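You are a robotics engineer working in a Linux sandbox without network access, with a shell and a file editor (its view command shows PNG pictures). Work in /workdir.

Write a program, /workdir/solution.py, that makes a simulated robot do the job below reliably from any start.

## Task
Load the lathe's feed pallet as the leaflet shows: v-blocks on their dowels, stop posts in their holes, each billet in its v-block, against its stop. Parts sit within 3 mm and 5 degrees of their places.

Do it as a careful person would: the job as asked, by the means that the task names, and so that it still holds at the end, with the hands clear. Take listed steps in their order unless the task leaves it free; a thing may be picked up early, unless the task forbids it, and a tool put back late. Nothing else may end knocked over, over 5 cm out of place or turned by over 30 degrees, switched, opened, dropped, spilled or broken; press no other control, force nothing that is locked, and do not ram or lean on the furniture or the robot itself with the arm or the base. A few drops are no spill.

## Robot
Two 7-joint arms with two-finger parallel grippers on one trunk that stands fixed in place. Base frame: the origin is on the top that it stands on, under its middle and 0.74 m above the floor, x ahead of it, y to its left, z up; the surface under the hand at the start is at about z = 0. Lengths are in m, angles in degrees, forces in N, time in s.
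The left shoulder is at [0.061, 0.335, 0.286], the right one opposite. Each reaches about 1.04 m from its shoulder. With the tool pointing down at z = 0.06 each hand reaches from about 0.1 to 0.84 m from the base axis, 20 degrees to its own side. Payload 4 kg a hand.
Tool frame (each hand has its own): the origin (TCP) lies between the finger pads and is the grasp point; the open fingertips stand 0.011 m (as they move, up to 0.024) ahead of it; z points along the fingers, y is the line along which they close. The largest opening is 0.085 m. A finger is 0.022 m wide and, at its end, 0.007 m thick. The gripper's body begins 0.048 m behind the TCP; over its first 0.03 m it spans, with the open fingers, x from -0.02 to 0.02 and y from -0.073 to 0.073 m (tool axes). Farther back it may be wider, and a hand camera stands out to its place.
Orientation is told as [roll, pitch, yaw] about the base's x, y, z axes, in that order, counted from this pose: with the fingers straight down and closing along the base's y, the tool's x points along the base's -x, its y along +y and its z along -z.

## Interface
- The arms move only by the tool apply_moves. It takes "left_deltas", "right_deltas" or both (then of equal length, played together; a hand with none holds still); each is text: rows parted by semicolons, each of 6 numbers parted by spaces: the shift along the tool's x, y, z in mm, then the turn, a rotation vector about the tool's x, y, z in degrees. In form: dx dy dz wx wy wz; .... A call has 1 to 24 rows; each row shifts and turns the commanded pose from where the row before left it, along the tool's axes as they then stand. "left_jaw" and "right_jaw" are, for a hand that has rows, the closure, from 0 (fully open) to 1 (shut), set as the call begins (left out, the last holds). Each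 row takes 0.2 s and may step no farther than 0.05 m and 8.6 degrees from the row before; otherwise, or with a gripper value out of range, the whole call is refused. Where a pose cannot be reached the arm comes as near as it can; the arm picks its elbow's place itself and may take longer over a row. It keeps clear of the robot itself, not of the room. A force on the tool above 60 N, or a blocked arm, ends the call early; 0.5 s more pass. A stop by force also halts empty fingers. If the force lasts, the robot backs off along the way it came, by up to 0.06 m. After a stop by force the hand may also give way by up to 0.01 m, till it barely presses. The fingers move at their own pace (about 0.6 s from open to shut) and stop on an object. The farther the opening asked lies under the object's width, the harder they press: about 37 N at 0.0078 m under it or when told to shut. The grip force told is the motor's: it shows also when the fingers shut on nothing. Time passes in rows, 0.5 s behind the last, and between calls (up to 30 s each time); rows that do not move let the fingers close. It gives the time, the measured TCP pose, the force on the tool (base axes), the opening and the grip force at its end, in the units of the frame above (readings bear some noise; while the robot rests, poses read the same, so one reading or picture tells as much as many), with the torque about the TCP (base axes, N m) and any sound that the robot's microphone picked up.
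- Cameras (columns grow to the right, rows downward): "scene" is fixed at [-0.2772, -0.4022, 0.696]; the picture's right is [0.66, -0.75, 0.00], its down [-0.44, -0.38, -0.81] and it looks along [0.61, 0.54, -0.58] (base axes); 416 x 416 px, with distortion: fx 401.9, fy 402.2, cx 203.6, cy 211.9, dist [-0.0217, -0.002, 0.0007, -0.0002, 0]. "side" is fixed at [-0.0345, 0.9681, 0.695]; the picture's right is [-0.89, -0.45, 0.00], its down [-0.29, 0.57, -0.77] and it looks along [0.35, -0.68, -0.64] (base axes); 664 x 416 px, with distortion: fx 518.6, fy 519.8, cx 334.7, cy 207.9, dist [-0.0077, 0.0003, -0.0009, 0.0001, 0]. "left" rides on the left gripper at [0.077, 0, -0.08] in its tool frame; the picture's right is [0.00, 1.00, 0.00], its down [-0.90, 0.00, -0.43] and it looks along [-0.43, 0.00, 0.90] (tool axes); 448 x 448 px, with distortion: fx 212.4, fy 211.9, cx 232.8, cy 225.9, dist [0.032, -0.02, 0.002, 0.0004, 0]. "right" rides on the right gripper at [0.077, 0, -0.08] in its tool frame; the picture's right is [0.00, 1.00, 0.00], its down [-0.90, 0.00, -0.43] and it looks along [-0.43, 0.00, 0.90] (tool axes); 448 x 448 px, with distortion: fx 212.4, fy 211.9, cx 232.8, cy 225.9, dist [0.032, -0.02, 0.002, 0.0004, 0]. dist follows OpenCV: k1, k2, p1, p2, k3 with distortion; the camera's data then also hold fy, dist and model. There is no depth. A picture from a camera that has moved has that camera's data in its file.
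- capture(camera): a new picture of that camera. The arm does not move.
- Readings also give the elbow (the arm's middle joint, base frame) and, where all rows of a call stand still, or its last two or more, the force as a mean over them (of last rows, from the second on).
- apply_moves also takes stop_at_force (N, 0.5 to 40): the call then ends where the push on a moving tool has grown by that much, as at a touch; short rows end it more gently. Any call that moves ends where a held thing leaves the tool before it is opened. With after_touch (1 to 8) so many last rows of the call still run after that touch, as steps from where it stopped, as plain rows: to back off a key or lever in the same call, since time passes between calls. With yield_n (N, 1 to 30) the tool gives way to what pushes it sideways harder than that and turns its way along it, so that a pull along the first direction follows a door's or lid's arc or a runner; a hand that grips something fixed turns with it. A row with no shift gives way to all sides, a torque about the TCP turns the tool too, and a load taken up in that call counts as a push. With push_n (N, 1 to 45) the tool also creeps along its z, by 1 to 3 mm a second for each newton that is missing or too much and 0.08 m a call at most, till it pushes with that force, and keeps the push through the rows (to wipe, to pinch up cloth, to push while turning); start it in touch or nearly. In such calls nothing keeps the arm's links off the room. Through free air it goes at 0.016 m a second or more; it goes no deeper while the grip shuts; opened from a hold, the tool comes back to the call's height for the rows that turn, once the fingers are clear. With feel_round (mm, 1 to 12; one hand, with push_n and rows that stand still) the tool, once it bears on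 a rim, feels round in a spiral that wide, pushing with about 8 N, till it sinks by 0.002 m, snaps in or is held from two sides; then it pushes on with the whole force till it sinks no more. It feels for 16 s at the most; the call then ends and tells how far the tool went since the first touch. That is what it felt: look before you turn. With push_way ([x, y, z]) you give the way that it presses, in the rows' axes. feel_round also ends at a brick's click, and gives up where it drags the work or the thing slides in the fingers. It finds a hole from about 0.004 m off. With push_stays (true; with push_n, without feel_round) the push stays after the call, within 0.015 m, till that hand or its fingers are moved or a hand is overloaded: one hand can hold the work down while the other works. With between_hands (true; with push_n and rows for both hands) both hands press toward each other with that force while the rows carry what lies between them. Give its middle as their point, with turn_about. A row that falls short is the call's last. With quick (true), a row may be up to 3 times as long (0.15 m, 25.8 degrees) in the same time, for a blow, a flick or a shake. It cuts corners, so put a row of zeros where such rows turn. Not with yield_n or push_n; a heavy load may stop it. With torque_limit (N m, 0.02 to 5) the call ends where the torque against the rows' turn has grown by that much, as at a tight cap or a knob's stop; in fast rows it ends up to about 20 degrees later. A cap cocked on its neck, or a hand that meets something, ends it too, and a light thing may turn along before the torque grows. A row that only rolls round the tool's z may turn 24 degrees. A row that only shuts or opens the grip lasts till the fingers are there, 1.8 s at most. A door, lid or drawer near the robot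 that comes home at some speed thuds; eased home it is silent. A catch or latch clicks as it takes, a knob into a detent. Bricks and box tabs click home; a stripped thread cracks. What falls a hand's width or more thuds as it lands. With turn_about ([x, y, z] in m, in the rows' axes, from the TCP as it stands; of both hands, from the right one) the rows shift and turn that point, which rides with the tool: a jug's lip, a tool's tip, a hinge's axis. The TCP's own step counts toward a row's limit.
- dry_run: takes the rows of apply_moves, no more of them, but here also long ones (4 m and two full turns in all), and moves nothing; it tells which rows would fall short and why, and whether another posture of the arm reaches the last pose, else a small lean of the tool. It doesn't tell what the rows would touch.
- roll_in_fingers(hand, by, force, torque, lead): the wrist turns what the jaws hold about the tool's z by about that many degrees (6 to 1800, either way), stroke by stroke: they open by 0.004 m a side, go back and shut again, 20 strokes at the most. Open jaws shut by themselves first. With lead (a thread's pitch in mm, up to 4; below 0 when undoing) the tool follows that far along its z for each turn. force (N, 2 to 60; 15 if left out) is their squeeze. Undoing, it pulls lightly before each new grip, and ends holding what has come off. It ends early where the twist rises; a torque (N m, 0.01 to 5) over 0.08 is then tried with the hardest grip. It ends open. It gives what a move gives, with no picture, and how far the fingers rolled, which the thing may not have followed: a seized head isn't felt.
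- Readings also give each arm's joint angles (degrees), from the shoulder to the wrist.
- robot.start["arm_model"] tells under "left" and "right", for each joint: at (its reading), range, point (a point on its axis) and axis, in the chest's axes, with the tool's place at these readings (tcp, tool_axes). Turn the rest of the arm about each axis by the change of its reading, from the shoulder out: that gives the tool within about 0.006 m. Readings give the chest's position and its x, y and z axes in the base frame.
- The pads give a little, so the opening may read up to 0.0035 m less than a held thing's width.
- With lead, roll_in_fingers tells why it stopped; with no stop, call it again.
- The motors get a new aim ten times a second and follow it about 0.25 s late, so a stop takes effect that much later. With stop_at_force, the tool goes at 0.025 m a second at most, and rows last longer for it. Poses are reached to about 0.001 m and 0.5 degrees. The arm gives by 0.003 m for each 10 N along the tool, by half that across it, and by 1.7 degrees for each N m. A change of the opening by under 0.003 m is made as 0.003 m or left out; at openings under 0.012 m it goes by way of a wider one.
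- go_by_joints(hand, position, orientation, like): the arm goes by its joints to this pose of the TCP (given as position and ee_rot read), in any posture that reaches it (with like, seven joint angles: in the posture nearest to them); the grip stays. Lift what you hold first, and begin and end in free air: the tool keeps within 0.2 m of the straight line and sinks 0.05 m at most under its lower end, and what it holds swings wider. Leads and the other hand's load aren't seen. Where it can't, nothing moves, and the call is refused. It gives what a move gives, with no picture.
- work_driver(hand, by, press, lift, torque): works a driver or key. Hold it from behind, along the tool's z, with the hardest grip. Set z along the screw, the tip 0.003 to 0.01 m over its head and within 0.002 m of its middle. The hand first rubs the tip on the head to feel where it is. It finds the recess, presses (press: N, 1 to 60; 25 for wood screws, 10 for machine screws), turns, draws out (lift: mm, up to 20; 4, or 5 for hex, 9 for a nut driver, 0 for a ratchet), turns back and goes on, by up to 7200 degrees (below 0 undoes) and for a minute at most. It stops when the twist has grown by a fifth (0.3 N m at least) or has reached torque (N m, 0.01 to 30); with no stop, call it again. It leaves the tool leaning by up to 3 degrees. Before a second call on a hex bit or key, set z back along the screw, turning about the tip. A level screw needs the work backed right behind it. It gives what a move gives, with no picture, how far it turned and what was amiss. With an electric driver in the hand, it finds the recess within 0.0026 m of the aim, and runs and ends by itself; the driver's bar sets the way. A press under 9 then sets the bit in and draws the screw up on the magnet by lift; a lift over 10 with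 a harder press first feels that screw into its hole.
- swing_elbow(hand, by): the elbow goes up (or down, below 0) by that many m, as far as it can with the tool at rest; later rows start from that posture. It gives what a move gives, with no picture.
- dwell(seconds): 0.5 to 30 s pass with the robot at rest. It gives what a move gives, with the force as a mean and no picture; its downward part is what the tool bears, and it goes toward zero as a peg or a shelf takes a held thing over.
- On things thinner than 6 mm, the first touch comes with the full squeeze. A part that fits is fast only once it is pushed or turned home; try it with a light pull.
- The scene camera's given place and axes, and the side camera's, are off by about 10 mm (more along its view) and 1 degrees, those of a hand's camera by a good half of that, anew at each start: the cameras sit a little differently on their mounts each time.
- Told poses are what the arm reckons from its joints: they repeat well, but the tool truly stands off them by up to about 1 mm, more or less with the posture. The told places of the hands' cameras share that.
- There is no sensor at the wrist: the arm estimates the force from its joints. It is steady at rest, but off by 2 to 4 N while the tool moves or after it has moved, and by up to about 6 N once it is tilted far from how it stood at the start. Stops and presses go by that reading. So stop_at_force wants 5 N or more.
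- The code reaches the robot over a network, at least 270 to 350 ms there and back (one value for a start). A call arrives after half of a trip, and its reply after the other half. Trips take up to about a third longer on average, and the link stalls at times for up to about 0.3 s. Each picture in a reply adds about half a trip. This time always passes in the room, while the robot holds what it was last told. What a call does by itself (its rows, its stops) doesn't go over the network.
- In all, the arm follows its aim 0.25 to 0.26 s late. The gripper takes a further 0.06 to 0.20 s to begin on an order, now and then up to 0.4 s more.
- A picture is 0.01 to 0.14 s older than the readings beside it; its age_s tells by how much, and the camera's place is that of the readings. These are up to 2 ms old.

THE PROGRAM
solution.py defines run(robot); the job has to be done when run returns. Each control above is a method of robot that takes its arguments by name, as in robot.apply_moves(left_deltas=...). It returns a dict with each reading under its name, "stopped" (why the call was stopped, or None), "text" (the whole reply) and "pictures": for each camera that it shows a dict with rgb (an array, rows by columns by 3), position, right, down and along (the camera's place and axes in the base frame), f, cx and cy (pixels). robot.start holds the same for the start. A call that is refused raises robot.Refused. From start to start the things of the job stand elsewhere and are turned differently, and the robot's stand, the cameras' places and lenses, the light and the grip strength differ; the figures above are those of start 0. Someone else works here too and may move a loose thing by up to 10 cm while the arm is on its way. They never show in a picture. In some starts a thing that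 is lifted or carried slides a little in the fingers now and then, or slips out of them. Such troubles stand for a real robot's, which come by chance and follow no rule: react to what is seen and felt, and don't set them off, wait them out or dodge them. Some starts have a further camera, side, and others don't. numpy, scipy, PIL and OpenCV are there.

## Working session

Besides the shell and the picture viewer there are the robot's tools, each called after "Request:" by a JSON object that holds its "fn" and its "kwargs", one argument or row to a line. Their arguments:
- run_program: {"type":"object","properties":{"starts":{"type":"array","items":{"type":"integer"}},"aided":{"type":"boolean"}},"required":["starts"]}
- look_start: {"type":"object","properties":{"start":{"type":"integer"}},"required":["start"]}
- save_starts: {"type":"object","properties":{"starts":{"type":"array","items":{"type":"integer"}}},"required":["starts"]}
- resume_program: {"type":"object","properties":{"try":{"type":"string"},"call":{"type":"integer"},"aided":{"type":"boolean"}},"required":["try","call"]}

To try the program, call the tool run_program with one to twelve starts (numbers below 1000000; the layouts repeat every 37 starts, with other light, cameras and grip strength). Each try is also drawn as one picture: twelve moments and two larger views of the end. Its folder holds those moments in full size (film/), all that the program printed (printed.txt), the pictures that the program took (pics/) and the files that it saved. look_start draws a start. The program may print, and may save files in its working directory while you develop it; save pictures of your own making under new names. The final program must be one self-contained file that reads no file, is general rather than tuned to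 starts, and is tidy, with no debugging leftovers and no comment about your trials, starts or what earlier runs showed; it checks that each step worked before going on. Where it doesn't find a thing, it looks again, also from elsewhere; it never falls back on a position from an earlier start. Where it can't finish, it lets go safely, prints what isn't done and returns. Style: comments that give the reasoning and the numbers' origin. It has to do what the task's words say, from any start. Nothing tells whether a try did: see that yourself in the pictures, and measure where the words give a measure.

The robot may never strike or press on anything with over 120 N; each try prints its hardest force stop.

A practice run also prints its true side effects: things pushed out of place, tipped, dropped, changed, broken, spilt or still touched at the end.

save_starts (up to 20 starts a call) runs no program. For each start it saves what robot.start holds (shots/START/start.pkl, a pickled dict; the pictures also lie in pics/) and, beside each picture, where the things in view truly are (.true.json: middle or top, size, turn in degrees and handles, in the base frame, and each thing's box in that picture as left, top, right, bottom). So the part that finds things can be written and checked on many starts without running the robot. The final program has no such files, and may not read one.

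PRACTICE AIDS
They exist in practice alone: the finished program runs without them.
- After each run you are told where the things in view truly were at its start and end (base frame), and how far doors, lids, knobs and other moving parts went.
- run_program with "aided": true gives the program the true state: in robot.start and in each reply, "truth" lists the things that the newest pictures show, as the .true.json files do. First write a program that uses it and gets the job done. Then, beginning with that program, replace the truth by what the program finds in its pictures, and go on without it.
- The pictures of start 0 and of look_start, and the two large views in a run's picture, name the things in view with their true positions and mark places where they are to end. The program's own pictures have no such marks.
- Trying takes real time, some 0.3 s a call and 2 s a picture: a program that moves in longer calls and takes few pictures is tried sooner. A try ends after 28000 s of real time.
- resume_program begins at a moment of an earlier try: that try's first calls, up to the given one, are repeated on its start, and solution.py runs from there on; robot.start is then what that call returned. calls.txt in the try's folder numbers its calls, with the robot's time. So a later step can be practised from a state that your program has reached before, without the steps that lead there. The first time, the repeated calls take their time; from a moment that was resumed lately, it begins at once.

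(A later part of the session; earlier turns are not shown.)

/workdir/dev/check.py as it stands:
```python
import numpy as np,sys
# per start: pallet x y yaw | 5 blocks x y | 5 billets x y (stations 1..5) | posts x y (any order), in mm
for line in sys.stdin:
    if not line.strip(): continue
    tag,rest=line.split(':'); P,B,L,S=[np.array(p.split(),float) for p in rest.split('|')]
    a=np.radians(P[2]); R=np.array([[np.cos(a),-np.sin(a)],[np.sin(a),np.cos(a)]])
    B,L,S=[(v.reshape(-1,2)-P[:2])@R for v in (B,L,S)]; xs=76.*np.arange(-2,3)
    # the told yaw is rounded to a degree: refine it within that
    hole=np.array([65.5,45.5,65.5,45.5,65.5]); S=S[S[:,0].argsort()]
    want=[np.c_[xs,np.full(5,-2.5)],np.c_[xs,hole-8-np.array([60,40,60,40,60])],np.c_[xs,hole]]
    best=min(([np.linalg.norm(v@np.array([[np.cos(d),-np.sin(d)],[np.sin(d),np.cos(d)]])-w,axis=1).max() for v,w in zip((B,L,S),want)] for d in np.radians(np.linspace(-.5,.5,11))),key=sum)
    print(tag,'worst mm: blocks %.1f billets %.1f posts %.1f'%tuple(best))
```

Request:
{"fn": "run_program", "kwargs": {
  "starts": [1096,1097,1098,1099,1100,1101,1102,1103,1104,1105,1106,1131]
}}

```text
start 1096: the program ran to its end; ended at 802 s after 405 calls; force stops 0; side effects: none; picture: runs/047_start1096/film.png
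truly, at the start (base frame, m): pallet plate middle [0.265, 0.218, 0.015], turned -102.0 degrees; blue v-block middle [0.451, 0.511, 0.017], turned -122.0 degrees; stop post middle [0.465, 0.288, 0.038], turned -90.0 degrees; aluminium billet middle [0.38, -0.11, 0.034], turned -90.0 degrees; green v-block middle [0.161, 0.481, 0.013], turned 86.0 degrees; stop post middle [0.465, 0.244, 0.038], turned -90.0 degrees; copper billet middle [0.465, -0.13, 0.022], turned -89.0 degrees; red v-block middle [0.365, 0.661, 0.016], turned 17.0 degrees; stop post middle [0.465, 0.2, 0.038], turned -90.0 degrees; nylon billet middle [0.088, -0.062, 0.02], turned -110.0 degrees; yellow v-block middle [0.336, 0.497, 0.014], turned -82.0 degrees; stop post middle [0.465, 0.156, 0.038], turned -90.0 degrees; steel billet middle [0.604, -0.207, 0.016], turned 98.0 degrees; white v-block middle [0.457, 0.407, 0.012], turned 98.0 degrees; stop post middle [0.465, 0.112, 0.038], turned -90.0 degrees; brass billet middle [0.318, -0.11, 0.022], turned -90.0 degrees
truly, at the end (base frame, m): pallet plate middle [0.265, 0.218, 0.015], turned -102.0 degrees; blue v-block middle [0.295, 0.367, 0.036], turned -102.0 degrees; stop post middle [0.297, 0.055, 0.039], turned -163.0 degrees; aluminium billet middle [0.295, 0.367, 0.065], turned -12.0 degrees; green v-block middle [0.279, 0.293, 0.032], turned 77.0 degrees; stop post middle [0.293, 0.134, 0.039], turned -133.0 degrees; copper billet middle [0.279, 0.293, 0.053], turned 167.0 degrees; red v-block middle [0.262, 0.218, 0.035], turned -102.0 degrees; stop post middle [0.329, 0.204, 0.039], turned -162.0 degrees; nylon billet middle [0.263, 0.218, 0.061], turned -12.0 degrees; yellow v-block middle [0.246, 0.144, 0.033], turned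 -103.0 degrees; stop post middle [0.325, 0.282, 0.039], turned -72.0 degrees; steel billet middle [0.247, 0.144, 0.056], turned -13.0 degrees; white v-block middle [0.23, 0.07, 0.031], turned 77.0 degrees; stop post middle [0.362, 0.352, 0.039], turned -133.0 degrees; brass billet middle [0.23, 0.07, 0.051], turned -13.0 degrees
The pallet is loaded.

start 1097: the program ran to its end; ended at 785 s after 402 calls; force stops 0; side effects: none; picture: runs/047_start1097/film.png
truly, at the start (base frame, m): pallet plate middle [0.223, 0.166, 0.015], turned -86.0 degrees; blue v-block middle [0.477, 0.399, 0.017], turned -97.0 degrees; stop post middle [0.415, 0.238, 0.038], turned -90.0 degrees; aluminium billet middle [0.33, -0.16, 0.034], turned -90.0 degrees; green v-block middle [0.285, 0.541, 0.013], turned -1.0 degrees; stop post middle [0.415, 0.194, 0.038], turned -90.0 degrees; copper billet middle [0.392, -0.16, 0.024], turned -90.0 degrees; red v-block middle [0.439, 0.552, 0.016], turned 47.0 degrees; stop post middle [0.415, 0.15, 0.038], turned -90.0 degrees; nylon billet middle [0.126, -0.18, 0.02], turned 130.0 degrees; yellow v-block middle [0.143, 0.426, 0.014], turned 166.0 degrees; stop post middle [0.415, 0.106, 0.038], turned -90.0 degrees; steel billet middle [0.454, -0.206, 0.023], turned -92.0 degrees; white v-block middle [0.413, 0.313, 0.012], turned -161.0 degrees; stop post middle [0.415, 0.062, 0.038], turned -90.0 degrees; brass billet middle [0.247, -0.135, 0.021], turned 78.0 degrees
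truly, at the end (base frame, m): pallet plate middle [0.223, 0.166, 0.015], turned -86.0 degrees; blue v-block middle [0.209, 0.317, 0.036], turned -86.0 degrees; stop post middle [0.301, 0.019, 0.039], turned -86.0 degrees; aluminium billet middle [0.209, 0.317, 0.065], turned -176.0 degrees; green v-block middle [0.215, 0.241, 0.032], turned -86.0 degrees; stop post middle [0.275, 0.094, 0.039], turned -86.0 degrees; copper billet middle [0.214, 0.241, 0.053], turned -176.0 degrees; red v-block middle [0.221, 0.166, 0.035], turned 95.0 degrees; stop post middle [0.289, 0.171, 0.039], turned -85.0 degrees; nylon billet middle [0.22, 0.166, 0.061], turned -175.0 degrees; yellow v-block middle [0.226, 0.09, 0.033], turned 95.0 degrees; stop post middle [0.263, 0.245, 0.039], turned -176.0 degrees; steel billet middle [0.226, 0.09, 0.055], turned -175.0 degrees; white v-block middle [0.232, 0.014, 0.031], turned -85.0 degrees; stop post middle [0.277, 0.322, 0.039], turned -145.0 degrees; brass billet middle [0.233, 0.014, 0.051], turned 5.0 degrees
The pallet is loaded.

start 1098: the program ran to its end; ended at 836 s after 411 calls; force stops 0; side effects: none; picture: runs/047_start1098/film.png
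truly, at the start (base frame, m): pallet plate middle [0.31, 0.21, 0.015], turned -89.0 degrees; blue v-block middle [0.462, 0.492, 0.017], turned -65.0 degrees; stop post middle [0.465, 0.288, 0.038], turned -90.0 degrees; aluminium billet middle [0.38, -0.11, 0.034], turned -90.0 degrees; green v-block middle [0.213, 0.591, 0.013], turned 165.0 degrees; stop post middle [0.465, 0.244, 0.038], turned -90.0 degrees; copper billet middle [0.467, -0.042, 0.018], turned 85.0 degrees; red v-block middle [0.404, 0.642, 0.016], turned 59.0 degrees; stop post middle [0.465, 0.2, 0.038], turned -90.0 degrees; nylon billet middle [0.087, -0.043, 0.02], turned -123.0 degrees; yellow v-block middle [0.17, 0.477, 0.014], turned -139.0 degrees; stop post middle [0.465, 0.156, 0.038], turned -90.0 degrees; steel billet middle [0.642, -0.115, 0.016], turned 111.0 degrees; white v-block middle [0.475, 0.393, 0.012], turned 10.0 degrees; stop post middle [0.465, 0.112, 0.038], turned -90.0 degrees; brass billet middle [0.318, -0.11, 0.022], turned -90.0 degrees
truly, at the end (base frame, m): pallet plate middle [0.31, 0.21, 0.015], turned -89.0 degrees; blue v-block middle [0.305, 0.361, 0.036], turned -89.0 degrees; stop post middle [0.377, 0.058, 0.039], turned -179.0 degrees; aluminium billet middle [0.306, 0.361, 0.065], turned 1.0 degrees; green v-block middle [0.306, 0.285, 0.032], turned 91.0 degrees; stop post middle [0.356, 0.134, 0.039], turned -89.0 degrees; copper billet middle [0.307, 0.285, 0.053], turned 1.0 degrees; red v-block middle [0.307, 0.209, 0.035], turned 91.0 degrees; stop post middle [0.376, 0.21, 0.039], turned -149.0 degrees; nylon billet middle [0.308, 0.209, 0.061], turned 1.0 degrees; yellow v-block middle [0.307, 0.134, 0.033], turned 91.0 degrees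; stop post middle [0.355, 0.286, 0.039], turned -180.0 degrees; steel billet middle [0.308, 0.134, 0.056], turned -179.0 degrees; white v-block middle [0.308, 0.057, 0.031], turned 91.0 degrees; stop post middle [0.374, 0.362, 0.039], turned -30.0 degrees; brass billet middle [0.309, 0.057, 0.051], turned -179.0 degrees
The pallet is loaded.

start 1099: the program ran to its end; ended at 782 s after 402 calls; force stops 0; side effects: none; picture: runs/047_start1099/film.png
truly, at the start (base frame, m): pallet plate middle [0.263, 0.1, 0.015], turned -90.0 degrees; blue v-block middle [0.423, 0.359, 0.017], turned -108.0 degrees; stop post middle [0.415, 0.188, 0.038], turned -90.0 degrees; aluminium billet middle [0.327, -0.306, 0.023], turned -1.0 degrees; green v-block middle [0.109, 0.426, 0.013], turned -170.0 degrees; stop post middle [0.415, 0.144, 0.038], turned -90.0 degrees; copper billet middle [0.392, -0.21, 0.024], turned -90.0 degrees; red v-block middle [0.305, 0.567, 0.016], turned -13.0 degrees; stop post middle [0.415, 0.1, 0.038], turned -90.0 degrees; nylon billet middle [0.173, -0.148, 0.02], turned 14.0 degrees; yellow v-block middle [0.252, 0.377, 0.014], turned -19.0 degrees; stop post middle [0.415, 0.056, 0.038], turned -90.0 degrees; steel billet middle [0.449, -0.051, 0.016], turned -168.0 degrees; white v-block middle [0.436, 0.262, 0.012], turned -128.0 degrees; stop post middle [0.415, 0.012, 0.038], turned -90.0 degrees; brass billet middle [0.268, -0.21, 0.022], turned -90.0 degrees
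truly, at the end (base frame, m): pallet plate middle [0.263, 0.1, 0.015], turned -90.0 degrees; blue v-block middle [0.26, 0.253, 0.036], turned -90.0 degrees; stop post middle [0.329, -0.052, 0.039], turned -150.0 degrees; aluminium billet middle [0.261, 0.253, 0.065], turned 0.0 degrees; green v-block middle [0.26, 0.176, 0.032], turned 90.0 degrees; stop post middle [0.309, 0.024, 0.039], turned -180.0 degrees; copper billet middle [0.26, 0.176, 0.053], turned -180.0 degrees; red v-block middle [0.26, 0.1, 0.035], turned -90.0 degrees; stop post middle [0.329, 0.101, 0.039], turned -60.0 degrees; nylon billet middle [0.261, 0.1, 0.061], turned 0.0 degrees; yellow v-block middle [0.26, 0.024, 0.033], turned 90.0 degrees; stop post middle [0.309, 0.176, 0.039], turned -120.0 degrees; steel billet middle [0.261, 0.024, 0.056], turned 180.0 degrees; white v-block middle [0.26, -0.052, 0.031], turned 90.0 degrees; stop post middle [0.329, 0.252, 0.039], turned -120.0 degrees; brass billet middle [0.261, -0.052, 0.051], turned 0.0 degrees
The pallet is loaded.

start 1100: the program ran to its end; ended at 738 s after 393 calls; force stops 0; side effects: none; picture: runs/047_start1100/film.png
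truly, at the start (base frame, m): pallet plate middle [0.303, 0.152, 0.015], turned -92.0 degrees; blue v-block middle [0.399, 0.488, 0.017], turned -128.0 degrees; stop post middle [0.465, 0.238, 0.038], turned -90.0 degrees; aluminium billet middle [0.379, -0.203, 0.032], turned -95.0 degrees; stop post middle [0.465, 0.194, 0.038], turned -90.0 degrees; copper billet middle [0.442, -0.16, 0.024], turned -90.0 degrees; red v-block middle [0.524, 0.594, 0.016], turned -172.0 degrees; stop post middle [0.465, 0.15, 0.038], turned -90.0 degrees; nylon billet middle [0.162, -0.085, 0.02], turned 97.0 degrees; yellow v-block middle [0.299, 0.454, 0.014], turned -156.0 degrees; stop post middle [0.465, 0.106, 0.038], turned -90.0 degrees; steel billet middle [0.509, -0.027, 0.016], turned -8.0 degrees; white v-block middle [0.462, 0.377, 0.012], turned 68.0 degrees; stop post middle [0.465, 0.062, 0.038], turned -90.0 degrees; brass billet middle [0.318, -0.16, 0.022], turned -90.0 degrees; leaflet middle [0.668, 0.122, 0.133], turned -90.0 degrees
truly, at the end (base frame, m): pallet plate middle [0.303, 0.152, 0.015], turned -92.0 degrees; blue v-block middle [0.306, 0.304, 0.036], turned -92.0 degrees; stop post middle [0.364, -0.002, 0.039], turned -152.0 degrees; aluminium billet middle [0.306, 0.304, 0.065], turned 178.0 degrees; green v-block middle [0.303, 0.228, 0.032], turned 88.0 degrees; stop post middle [0.346, 0.075, 0.039], turned 178.0 degrees; copper billet middle [0.303, 0.228, 0.053], turned 178.0 degrees; red v-block middle [0.3, 0.152, 0.035], turned -92.0 degrees; stop post middle [0.369, 0.15, 0.039], turned -92.0 degrees; nylon billet middle [0.301, 0.152, 0.061], turned 178.0 degrees; yellow v-block middle [0.298, 0.077, 0.033], turned 88.0 degrees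; stop post middle [0.351, 0.227, 0.039], turned -62.0 degrees; steel billet middle [0.298, 0.077, 0.056], turned 178.0 degrees; white v-block middle [0.295, 0.0, 0.031], turned -92.0 degrees; stop post middle [0.374, 0.302, 0.039], turned 24.0 degrees; brass billet middle [0.296, 0.0, 0.051], turned -2.0 degrees
The pallet is loaded.

start 1101: the program ran to its end; ended at 819 s after 409 calls; force stops 0; side effects: none; picture: runs/047_start1101/film.png
truly, at the start (base frame, m): pallet plate middle [0.264, 0.1, 0.015], turned 111.0 degrees; blue v-block middle [0.436, 0.406, 0.017], turned -76.0 degrees; stop post middle [0.465, 0.188, 0.038], turned -90.0 degrees; aluminium billet middle [0.38, -0.21, 0.034], turned -90.0 degrees; green v-block middle [0.358, 0.504, 0.013], turned -45.0 degrees; stop post middle [0.465, 0.144, 0.038], turned -90.0 degrees; copper billet middle [0.415, -0.325, 0.014], turned -163.0 degrees; red v-block middle [0.476, 0.521, 0.016], turned 126.0 degrees; stop post middle [0.465, 0.1, 0.038], turned -90.0 degrees; nylon billet middle [0.203, -0.253, 0.02], turned 146.0 degrees; yellow v-block middle [0.242, 0.38, 0.014], turned -79.0 degrees; stop post middle [0.465, 0.056, 0.038], turned -90.0 degrees; steel billet middle [0.529, -0.186, 0.026], turned -91.0 degrees; white v-block middle [0.471, 0.307, 0.012], turned -5.0 degrees; stop post middle [0.465, 0.012, 0.038], turned -90.0 degrees; brass billet middle [0.318, -0.21, 0.022], turned -90.0 degrees
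truly, at the end (base frame, m): pallet plate middle [0.264, 0.1, 0.015], turned 111.0 degrees; blue v-block middle [0.322, -0.041, 0.036], turned 111.0 degrees; stop post middle [0.148, 0.217, 0.039], turned 21.0 degrees; aluminium billet middle [0.322, -0.041, 0.065], turned -159.0 degrees; green v-block middle [0.294, 0.029, 0.032], turned -68.0 degrees; stop post middle [0.194, 0.153, 0.039], turned 23.0 degrees; copper billet middle [0.295, 0.03, 0.053], turned 22.0 degrees; red v-block middle [0.267, 0.1, 0.035], turned 111.0 degrees; stop post middle [0.203, 0.075, 0.039], turned 52.0 degrees; nylon billet middle [0.266, 0.1, 0.061], turned 21.0 degrees; yellow v-block middle [0.239, 0.171, 0.033], turned -68.0 degrees; stop post middle [0.249, 0.012, 0.039], turned 21.0 degrees; steel billet middle [0.24, 0.171, 0.056], turned -158.0 degrees; white v-block middle [0.212, 0.242, 0.031], turned -69.0 degrees; stop post middle [0.258, -0.066, 0.039], turned -69.0 degrees; brass billet middle [0.211, 0.242, 0.051], turned -159.0 degrees
Trouble: lifting the copper billet, the hand was stopped in row 7 (right hand): the held thing left the tool; the commanded pose is now the measured one.
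The pallet is loaded.

start 1102: the program ran to its end; ended at 966 s after 460 calls; force stops 0; side effects: none; picture: runs/047_start1102/film.png
truly, at the start (base frame, m): pallet plate middle [0.295, 0.189, 0.015], turned -91.0 degrees; blue v-block middle [0.457, 0.466, 0.017], turned 8.0 degrees; stop post middle [0.465, 0.288, 0.038], turned -90.0 degrees; aluminium billet middle [0.38, -0.11, 0.034], turned -90.0 degrees; green v-block middle [0.39, 0.589, 0.013], turned -74.0 degrees; stop post middle [0.465, 0.244, 0.038], turned -90.0 degrees; copper billet middle [0.442, -0.11, 0.024], turned -90.0 degrees; red v-block middle [0.602, 0.55, 0.016], turned 43.0 degrees; stop post middle [0.465, 0.2, 0.038], turned -90.0 degrees; nylon billet middle [0.19, -0.14, 0.02], turned -41.0 degrees; yellow v-block middle [0.258, 0.461, 0.014], turned -147.0 degrees; stop post middle [0.465, 0.156, 0.038], turned -90.0 degrees; steel billet middle [0.565, -0.1, 0.021], turned -27.0 degrees; white v-block middle [0.446, 0.368, 0.012], turned 52.0 degrees; stop post middle [0.465, 0.112, 0.038], turned -90.0 degrees; brass billet middle [0.318, -0.11, 0.022], turned -90.0 degrees
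truly, at the end (base frame, m): pallet plate middle [0.295, 0.189, 0.015], turned -91.0 degrees; blue v-block middle [0.294, 0.341, 0.036], turned 89.0 degrees; stop post middle [0.36, 0.036, 0.039], turned -147.0 degrees; aluminium billet middle [0.295, 0.341, 0.065], turned -1.0 degrees; green v-block middle [0.293, 0.265, 0.032], turned -90.0 degrees; stop post middle [0.34, 0.112, 0.039], turned -91.0 degrees; copper billet middle [0.292, 0.265, 0.053], turned -180.0 degrees; red v-block middle [0.293, 0.189, 0.035], turned -90.0 degrees; stop post middle [0.361, 0.189, 0.039], turned -90.0 degrees; nylon billet middle [0.293, 0.189, 0.061], turned 0.0 degrees; yellow v-block middle [0.292, 0.113, 0.033], turned 89.0 degrees; stop post middle [0.342, 0.265, 0.039], turned -61.0 degrees; steel billet middle [0.292, 0.113, 0.055], turned -1.0 degrees; white v-block middle [0.291, 0.037, 0.031], turned 90.0 degrees; stop post middle [0.363, 0.34, 0.039], turned -151.0 degrees; brass billet middle [0.291, 0.037, 0.051], turned 180.0 degrees
Trouble: the left hand was stopped in row 5 (left hand): the held thing left the tool; the commanded pose is now the measured one.
Trouble: lifting the stop post 5, the hand was stopped in row 7 (left hand): the held thing left the tool; the commanded pose is now the measured one.
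Trouble: lifting the steel billet, the hand was stopped in row 7 (right hand): the held thing left the tool; the commanded pose is now the measured one.
The pallet is loaded.

start 1103: the program ran to its end; ended at 1328 s after 539 calls; force stops 0; side effects: none; picture: runs/047_start1103/film.png
truly, at the start (base frame, m): pallet plate middle [0.246, 0.2, 0.015], turned 92.0 degrees; blue v-block middle [0.597, 0.458, 0.017], turned -21.0 degrees; stop post middle [0.465, 0.288, 0.038], turned -90.0 degrees; aluminium billet middle [0.411, -0.192, 0.023], turned 19.0 degrees; green v-block middle [0.329, 0.697, 0.013], turned 172.0 degrees; stop post middle [0.465, 0.244, 0.038], turned -90.0 degrees; copper billet middle [0.474, -0.033, 0.014], turned 63.0 degrees; red v-block middle [0.438, 0.647, 0.016], turned -165.0 degrees; stop post middle [0.465, 0.2, 0.038], turned -90.0 degrees; nylon billet middle [0.256, -0.092, 0.031], turned -91.0 degrees; yellow v-block middle [0.273, 0.496, 0.014], turned -52.0 degrees; stop post middle [0.465, 0.156, 0.038], turned -90.0 degrees; steel billet middle [0.622, -0.137, 0.016], turned -60.0 degrees; white v-block middle [0.5, 0.371, 0.012], turned 135.0 degrees; stop post middle [0.465, 0.112, 0.038], turned -90.0 degrees; brass billet middle [0.318, -0.11, 0.022], turned -90.0 degrees
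truly, at the end (base frame, m): pallet plate middle [0.246, 0.2, 0.015], turned 92.0 degrees; blue v-block middle [0.253, 0.048, 0.036], turned -88.0 degrees; stop post middle [0.175, 0.35, 0.039], turned -29.0 degrees; aluminium billet middle [0.254, 0.048, 0.065], turned 2.0 degrees; green v-block middle [0.251, 0.124, 0.032], turned 92.0 degrees; stop post middle [0.198, 0.274, 0.039], turned 2.0 degrees; copper billet middle [0.251, 0.124, 0.053], turned 2.0 degrees; red v-block middle [0.248, 0.2, 0.035], turned -88.0 degrees; stop post middle [0.18, 0.198, 0.039], turned 169.0 degrees; nylon billet middle [0.259, 0.201, 0.061], turned -178.0 degrees; yellow v-block middle [0.246, 0.276, 0.033], turned -88.0 degrees; stop post middle [0.202, 0.122, 0.039], turned -88.0 degrees; steel billet middle [0.246, 0.276, 0.055], turned 2.0 degrees; white v-block middle [0.243, 0.351, 0.031], turned 92.0 degrees; stop post middle [0.185, 0.045, 0.039], turned -148.0 degrees; brass billet middle [0.243, 0.351, 0.051], turned 2.0 degrees
Trouble: lifting the blue v-block, the hand was stopped in row 7 (left hand): the held thing left the tool; the commanded pose is now the measured one.
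Trouble: lifting the stop post 3, the hand was stopped in row 7 (right hand): the held thing left the tool; the commanded pose is now the measured one.
Trouble: there is no way to take the stop post 3.
Trouble: there is no way to take the stop post 3.
The pallet is loaded.

start 1104: the program ran to its end; ended at 758 s after 393 calls; force stops 0; side effects: none; picture: runs/047_start1104/film.png
truly, at the start (base frame, m): pallet plate middle [0.296, 0.21, 0.015], turned -87.0 degrees; blue v-block middle [0.481, 0.477, 0.017], turned -16.0 degrees; stop post middle [0.465, 0.288, 0.038], turned -90.0 degrees; aluminium billet middle [0.38, -0.11, 0.034], turned -90.0 degrees; green v-block middle [0.245, 0.647, 0.013], turned -124.0 degrees; stop post middle [0.465, 0.244, 0.038], turned -90.0 degrees; copper billet middle [0.445, 0.041, 0.014], turned -138.0 degrees; red v-block middle [0.478, 0.588, 0.016], turned 141.0 degrees; stop post middle [0.465, 0.2, 0.038], turned -90.0 degrees; nylon billet middle [0.213, -0.02, 0.02], turned -168.0 degrees; yellow v-block middle [0.237, 0.486, 0.014], turned -87.0 degrees; stop post middle [0.465, 0.156, 0.038], turned -90.0 degrees; steel billet middle [0.504, -0.11, 0.027], turned -90.0 degrees; white v-block middle [0.539, 0.374, 0.012], turned -150.0 degrees; stop post middle [0.465, 0.112, 0.038], turned -90.0 degrees; brass billet middle [0.318, -0.11, 0.022], turned -90.0 degrees
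truly, at the end (base frame, m): pallet plate middle [0.296, 0.21, 0.015], turned -87.0 degrees; blue v-block middle [0.285, 0.362, 0.036], turned -87.0 degrees; stop post middle [0.371, 0.062, 0.039], turned -177.0 degrees; aluminium billet middle [0.286, 0.362, 0.065], turned 3.0 degrees; green v-block middle [0.289, 0.287, 0.032], turned -87.0 degrees; stop post middle [0.346, 0.137, 0.039], turned 33.0 degrees; copper billet middle [0.29, 0.287, 0.053], turned 3.0 degrees; red v-block middle [0.293, 0.21, 0.035], turned 93.0 degrees; stop post middle [0.362, 0.214, 0.039], turned 153.0 degrees; nylon billet middle [0.295, 0.21, 0.061], turned -177.0 degrees; yellow v-block middle [0.298, 0.135, 0.033], turned -87.0 degrees; stop post middle [0.338, 0.289, 0.039], turned -87.0 degrees; steel billet middle [0.298, 0.135, 0.056], turned -177.0 degrees; white v-block middle [0.302, 0.058, 0.031], turned 93.0 degrees; stop post middle [0.354, 0.366, 0.039], turned -117.0 degrees; brass billet middle [0.304, 0.058, 0.051], turned 3.0 degrees
The pallet is loaded.

start 1105: the program ran to its end; ended at 776 s after 399 calls; force stops 0; side effects: none; picture: runs/047_start1105/film.png
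truly, at the start (base frame, m): pallet plate middle [0.313, 0.1, 0.015], turned -90.0 degrees; blue v-block middle [0.485, 0.383, 0.017], turned -97.0 degrees; stop post middle [0.465, 0.188, 0.038], turned -90.0 degrees; aluminium billet middle [0.38, -0.21, 0.034], turned -90.0 degrees; green v-block middle [0.382, 0.36, 0.013], turned -173.0 degrees; stop post middle [0.465, 0.144, 0.038], turned -90.0 degrees; copper billet middle [0.462, -0.122, 0.014], turned 50.0 degrees; red v-block middle [0.46, 0.499, 0.016], turned -19.0 degrees; stop post middle [0.465, 0.1, 0.038], turned -90.0 degrees; nylon billet middle [0.184, -0.167, 0.02], turned 34.0 degrees; yellow v-block middle [0.155, 0.262, 0.014], turned 176.0 degrees; stop post middle [0.465, 0.056, 0.038], turned -90.0 degrees; steel billet middle [0.555, -0.292, 0.016], turned -163.0 degrees; white v-block middle [0.522, 0.263, 0.012], turned 180.0 degrees; stop post middle [0.465, 0.012, 0.038], turned -90.0 degrees; brass billet middle [0.318, -0.232, 0.022], turned -90.0 degrees
truly, at the end (base frame, m): pallet plate middle [0.313, 0.1, 0.015], turned -90.0 degrees; blue v-block middle [0.31, 0.252, 0.036], turned -90.0 degrees; stop post middle [0.379, -0.052, 0.039], turned -121.0 degrees; aluminium billet middle [0.311, 0.252, 0.065], turned 180.0 degrees; green v-block middle [0.31, 0.176, 0.032], turned -90.0 degrees; stop post middle [0.359, 0.024, 0.039], turned -91.0 degrees; copper billet middle [0.311, 0.176, 0.053], turned 180.0 degrees; red v-block middle [0.31, 0.1, 0.035], turned -90.0 degrees; stop post middle [0.379, 0.1, 0.039], turned -120.0 degrees; nylon billet middle [0.311, 0.1, 0.061], turned -180.0 degrees; yellow v-block middle [0.31, 0.024, 0.033], turned -90.0 degrees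; stop post middle [0.359, 0.176, 0.039], turned 180.0 degrees; steel billet middle [0.311, 0.024, 0.056], turned 180.0 degrees; white v-block middle [0.31, -0.052, 0.031], turned 90.0 degrees; stop post middle [0.379, 0.252, 0.039], turned -121.0 degrees; brass billet middle [0.309, -0.052, 0.051], turned 180.0 degrees
The pallet is loaded.

start 1106: the program ran to its end; ended at 787 s after 393 calls; force stops 0; side effects: none; picture: runs/047_start1106/film.png
truly, at the start (base frame, m): pallet plate middle [0.306, 0.181, 0.015], turned -78.0 degrees; blue v-block middle [0.411, 0.446, 0.017], turned 69.0 degrees; stop post middle [0.465, 0.288, 0.038], turned -90.0 degrees; aluminium billet middle [0.38, -0.11, 0.034], turned -90.0 degrees; green v-block middle [0.415, 0.584, 0.013], turned 17.0 degrees; stop post middle [0.465, 0.244, 0.038], turned -90.0 degrees; copper billet middle [0.487, -0.205, 0.014], turned -38.0 degrees; red v-block middle [0.56, 0.532, 0.016], turned 82.0 degrees; stop post middle [0.465, 0.2, 0.038], turned -90.0 degrees; nylon billet middle [0.246, -0.278, 0.02], turned -163.0 degrees; yellow v-block middle [0.301, 0.493, 0.014], turned -142.0 degrees; stop post middle [0.465, 0.156, 0.038], turned -90.0 degrees; steel billet middle [0.621, -0.108, 0.016], turned -123.0 degrees; white v-block middle [0.505, 0.412, 0.012], turned -162.0 degrees; stop post middle [0.465, 0.112, 0.038], turned -90.0 degrees; brass billet middle [0.318, -0.11, 0.022], turned -90.0 degrees
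truly, at the end (base frame, m): pallet plate middle [0.306, 0.181, 0.015], turned -78.0 degrees; blue v-block middle [0.27, 0.329, 0.036], turned 102.0 degrees; stop post middle [0.403, 0.047, 0.039], turned -167.0 degrees; aluminium billet middle [0.27, 0.329, 0.065], turned 12.0 degrees; green v-block middle [0.287, 0.254, 0.032], turned 102.0 degrees; stop post middle [0.368, 0.117, 0.039], turned -167.0 degrees; copper billet middle [0.287, 0.254, 0.053], turned -168.0 degrees; red v-block middle [0.303, 0.18, 0.035], turned 103.0 degrees; stop post middle [0.37, 0.195, 0.039], turned 43.0 degrees; nylon billet middle [0.304, 0.18, 0.061], turned -167.0 degrees; yellow v-block middle [0.32, 0.106, 0.033], turned -78.0 degrees; stop post middle [0.334, 0.265, 0.039], turned -107.0 degrees; steel billet middle [0.321, 0.106, 0.056], turned 12.0 degrees; white v-block middle [0.336, 0.032, 0.031], turned 103.0 degrees; stop post middle [0.337, 0.344, 0.039], turned 72.0 degrees; brass billet middle [0.337, 0.032, 0.051], turned 13.0 degrees
The pallet is loaded.

start 1131: the program ran to its end; ended at 903 s after 431 calls; force stops 0; side effects: none; picture: runs/047_start1131/film.png
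truly, at the start (base frame, m): pallet plate middle [0.266, 0.201, 0.015], turned -80.0 degrees; blue v-block middle [0.416, 0.485, 0.017], turned -112.0 degrees; stop post middle [0.465, 0.288, 0.038], turned -90.0 degrees; aluminium billet middle [0.38, -0.11, 0.034], turned -90.0 degrees; green v-block middle [0.315, 0.604, 0.013], turned 104.0 degrees; stop post middle [0.465, 0.244, 0.038], turned -90.0 degrees; copper billet middle [0.492, -0.014, 0.014], turned -73.0 degrees; red v-block middle [0.556, 0.528, 0.016], turned 15.0 degrees; stop post middle [0.465, 0.2, 0.038], turned -90.0 degrees; nylon billet middle [0.121, -0.275, 0.02], turned 134.0 degrees; yellow v-block middle [0.237, 0.484, 0.014], turned 125.0 degrees; stop post middle [0.465, 0.156, 0.038], turned -90.0 degrees; steel billet middle [0.602, -0.077, 0.016], turned -67.0 degrees; white v-block middle [0.442, 0.382, 0.012], turned 37.0 degrees; stop post middle [0.465, 0.112, 0.038], turned -90.0 degrees; brass billet middle [0.318, -0.11, 0.022], turned -90.0 degrees
truly, at the end (base frame, m): pallet plate middle [0.266, 0.201, 0.015], turned -80.0 degrees; blue v-block middle [0.236, 0.35, 0.036], turned -80.0 degrees; stop post middle [0.358, 0.063, 0.039], turned -170.0 degrees; aluminium billet middle [0.236, 0.351, 0.065], turned -170.0 degrees; green v-block middle [0.249, 0.276, 0.032], turned 100.0 degrees; stop post middle [0.325, 0.135, 0.039], turned -169.0 degrees; copper billet middle [0.25, 0.276, 0.053], turned -170.0 degrees; red v-block middle [0.263, 0.2, 0.035], turned -80.0 degrees; stop post middle [0.331, 0.213, 0.039], turned -138.0 degrees; nylon billet middle [0.264, 0.2, 0.061], turned 10.0 degrees; yellow v-block middle [0.277, 0.126, 0.033], turned 100.0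 degrees; stop post middle [0.297, 0.284, 0.039], turned -169.0 degrees; steel billet middle [0.277, 0.126, 0.056], turned -170.0 degrees; white v-block middle [0.29, 0.051, 0.031], turned 99.0 degrees; stop post middle [0.303, 0.362, 0.039], turned -79.0 degrees; brass billet middle [0.291, 0.051, 0.051], turned 9.0 degrees
Trouble: lifting the brass billet, the hand was stopped in row 6 (right hand): the held thing left the tool; the commanded pose is now the measured one.
The pallet is loaded.
```

```bash
cd /workdir && python dev/check.py <<'E'
1096: 265 218 -102|295 367 279 293 262 218 246 144 230 70|295 367 279 293 263 218 247 144 230 70|297 55 293 134 329 204 325 282 362 352
1097: 223 166 -86|209 317 215 241 221 166 226 90 232 14|209 317 214 241 220 166 226 90 233 14|301 19 275 94 289 171 263 245 277 322
1098: 310 210 -89|305 361 306 285 307 209 307 134 308 57|306 361 307 285 308 209 308 134 309 57|377 58 356 134 376 210 355 286 374 362
1099: 263 100 -90|260 253 260 176 260 100 260 24 260 -52|261 253 260 176 261 100 261 24 261 -52|329 -52 309 24 329 101 309 176 329 252
1100: 303 152 -92|306 304 303 228 300 152 298 77 295 0|306 304 303 228 301 152 298 77 296 0|364 -2 346 75 369 150 351 227 374 302
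1101: 264 100 111|322 -41 294 29 267 100 239 171 212 242|322 -41 295 30 266 100 240 171 211 242|148 217 194 153 203 75 249 12 258 -66
1102: 295 189 -91|294 341 293 265 293 189 292 113 291 37|295 341 292 265 293 189 292 113 291 37|360 36 340 112 361 189 342 265 363 340
1103: 246 200 92|253 48 251 124 248 200 246 276 243 351|254 48 251 124 259 201 246 276 243 351|175 350 198 274 180 198 202 122 185 45
1104: 296 210 -87|285 362 289 287 293 210 298 135 302 58|286 362 290 287 295 210 298 135 304 58|371 62 346 137 362 214 338 289 354 366
1105: 313 100 -90|310 252 310 176 310 100 310 24 310 -52|311 252 311 176 311 100 311 24 309 -52|379 -52 359 24 379 100 359 176 379 252
1106: 306 181 -78|270 329 287 254 303 180 320 106 336 32|270 329 287 254 304 180 321 106 337 32|403 47 368 117 370 195 334 265 337 344
1131: 266 201 -80|236 350 249 276 263 200 277 126 290 51|236 351 250 276 264 200 277 126 291 51|358 63 325 135 331 213 297 284 303 362
E
cat runs/047_start1103/printed.txt; ls runs/047_start1103/pics | wc -l; tail -70 runs/047_start1103/calls.txt | cut -c1-170
```

```text
1096 worst mm: blocks 0.8 billets 0.7 posts 0.9
1097 worst mm: blocks 0.7 billets 0.8 posts 1.0
1098 worst mm: blocks 1.5 billets 1.1 posts 0.8
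1099 worst mm: blocks 1.0 billets 1.3 posts 1.0
1100 worst mm: blocks 0.9 billets 0.9 posts 0.6
1101 worst mm: blocks 1.1 billets 1.5 posts 1.3
1102 worst mm: blocks 0.5 billets 1.2 posts 1.2
1103 worst mm: blocks 1.1 billets 10.5 posts 1.2
1104 worst mm: blocks 1.3 billets 1.7 posts 1.4
1105 worst mm: blocks 0.5 billets 1.5 posts 0.5
1106 worst mm: blocks 0.7 billets 1.0 posts 1.2
1131 worst mm: blocks 1.1 billets 1.0 posts 0.8
Trouble: lifting the blue v-block, the hand was stopped in row 7 (left hand): the held thing left the tool; the commanded pose is now the measured one.
Trouble: lifting the stop post 3, the hand was stopped in row 7 (right hand): the held thing left the tool; the commanded pose is now the measured one.
Trouble: there is no way to take the stop post 3.
Trouble: there is no way to take the stop post 3.
The pallet is loaded.
300
470 1054.7 s capture
471 1064.2 s apply_moves
472 1068.1 s apply_moves
473 1068.5 s capture
474 1073.0 s apply_moves
475 1073.3 s capture
476 1077.9 s apply_moves
477 1078.2 s capture
478 1100.9 s apply_moves
479 1101.3 s capture
480 1103.8 s apply_moves
481 1104.1 s capture
482 1111.0 s apply_moves
483 1113.3 s apply_moves
484 1115.4 s apply_moves
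485 1117.8 s apply_moves
486 1153.4 s apply_moves
487 1154.7 s apply_moves
488 1155.1 s capture
489 1157.2 s apply_moves
490 1159.3 s apply_moves
491 1161.2 s apply_moves
492 1163.2 s apply_moves
493 1163.6 s capture
494 1165.0 s apply_moves
495 1186.7 s apply_moves
496 1187.1 s capture
497 1189.5 s apply_moves
498 1189.9 s capture
499 1195.5 s apply_moves
500 1201.3 s apply_moves
501 1203.7 s apply_moves
502 1204.1 s capture
503 1208.6 s apply_moves
504 1208.9 s capture
505 1213.5 s apply_moves
506 1213.8 s capture
507 1243.3 s apply_moves
508 1243.7 s capture
509 1245.7 s apply_moves
510 1246.0 s capture
511 1256.0 s apply_moves
512 1258.3 s apply_moves
513 1260.3 s apply_moves
514 1262.6 s apply_moves
515 1270.0 s apply_moves
516 1275.8 s apply_moves
517 1276.8 s apply_moves
518 1277.2 s capture
519 1279.4 s apply_moves
520 1279.8 s capture
521 1281.4 s apply_moves
522 1282.6 s apply_moves
523 1283.9 s apply_moves
524 1286.5 s apply_moves
525 1288.3 s apply_moves
526 1290.4 s apply_moves
527 1290.8 s capture
528 1292.4 s apply_moves
529 1295.7 s apply_moves
530 1296.0 s capture
531 1301.0 s apply_moves
532 1301.3 s capture
533 1307.0 s apply_moves
534 1307.4 s capture
535 1312.3 s apply_moves
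536 1312.7 s capture
537 1320.0 s apply_moves
538 1325.7 s apply_moves
539 1327.3 s apply_moves
```

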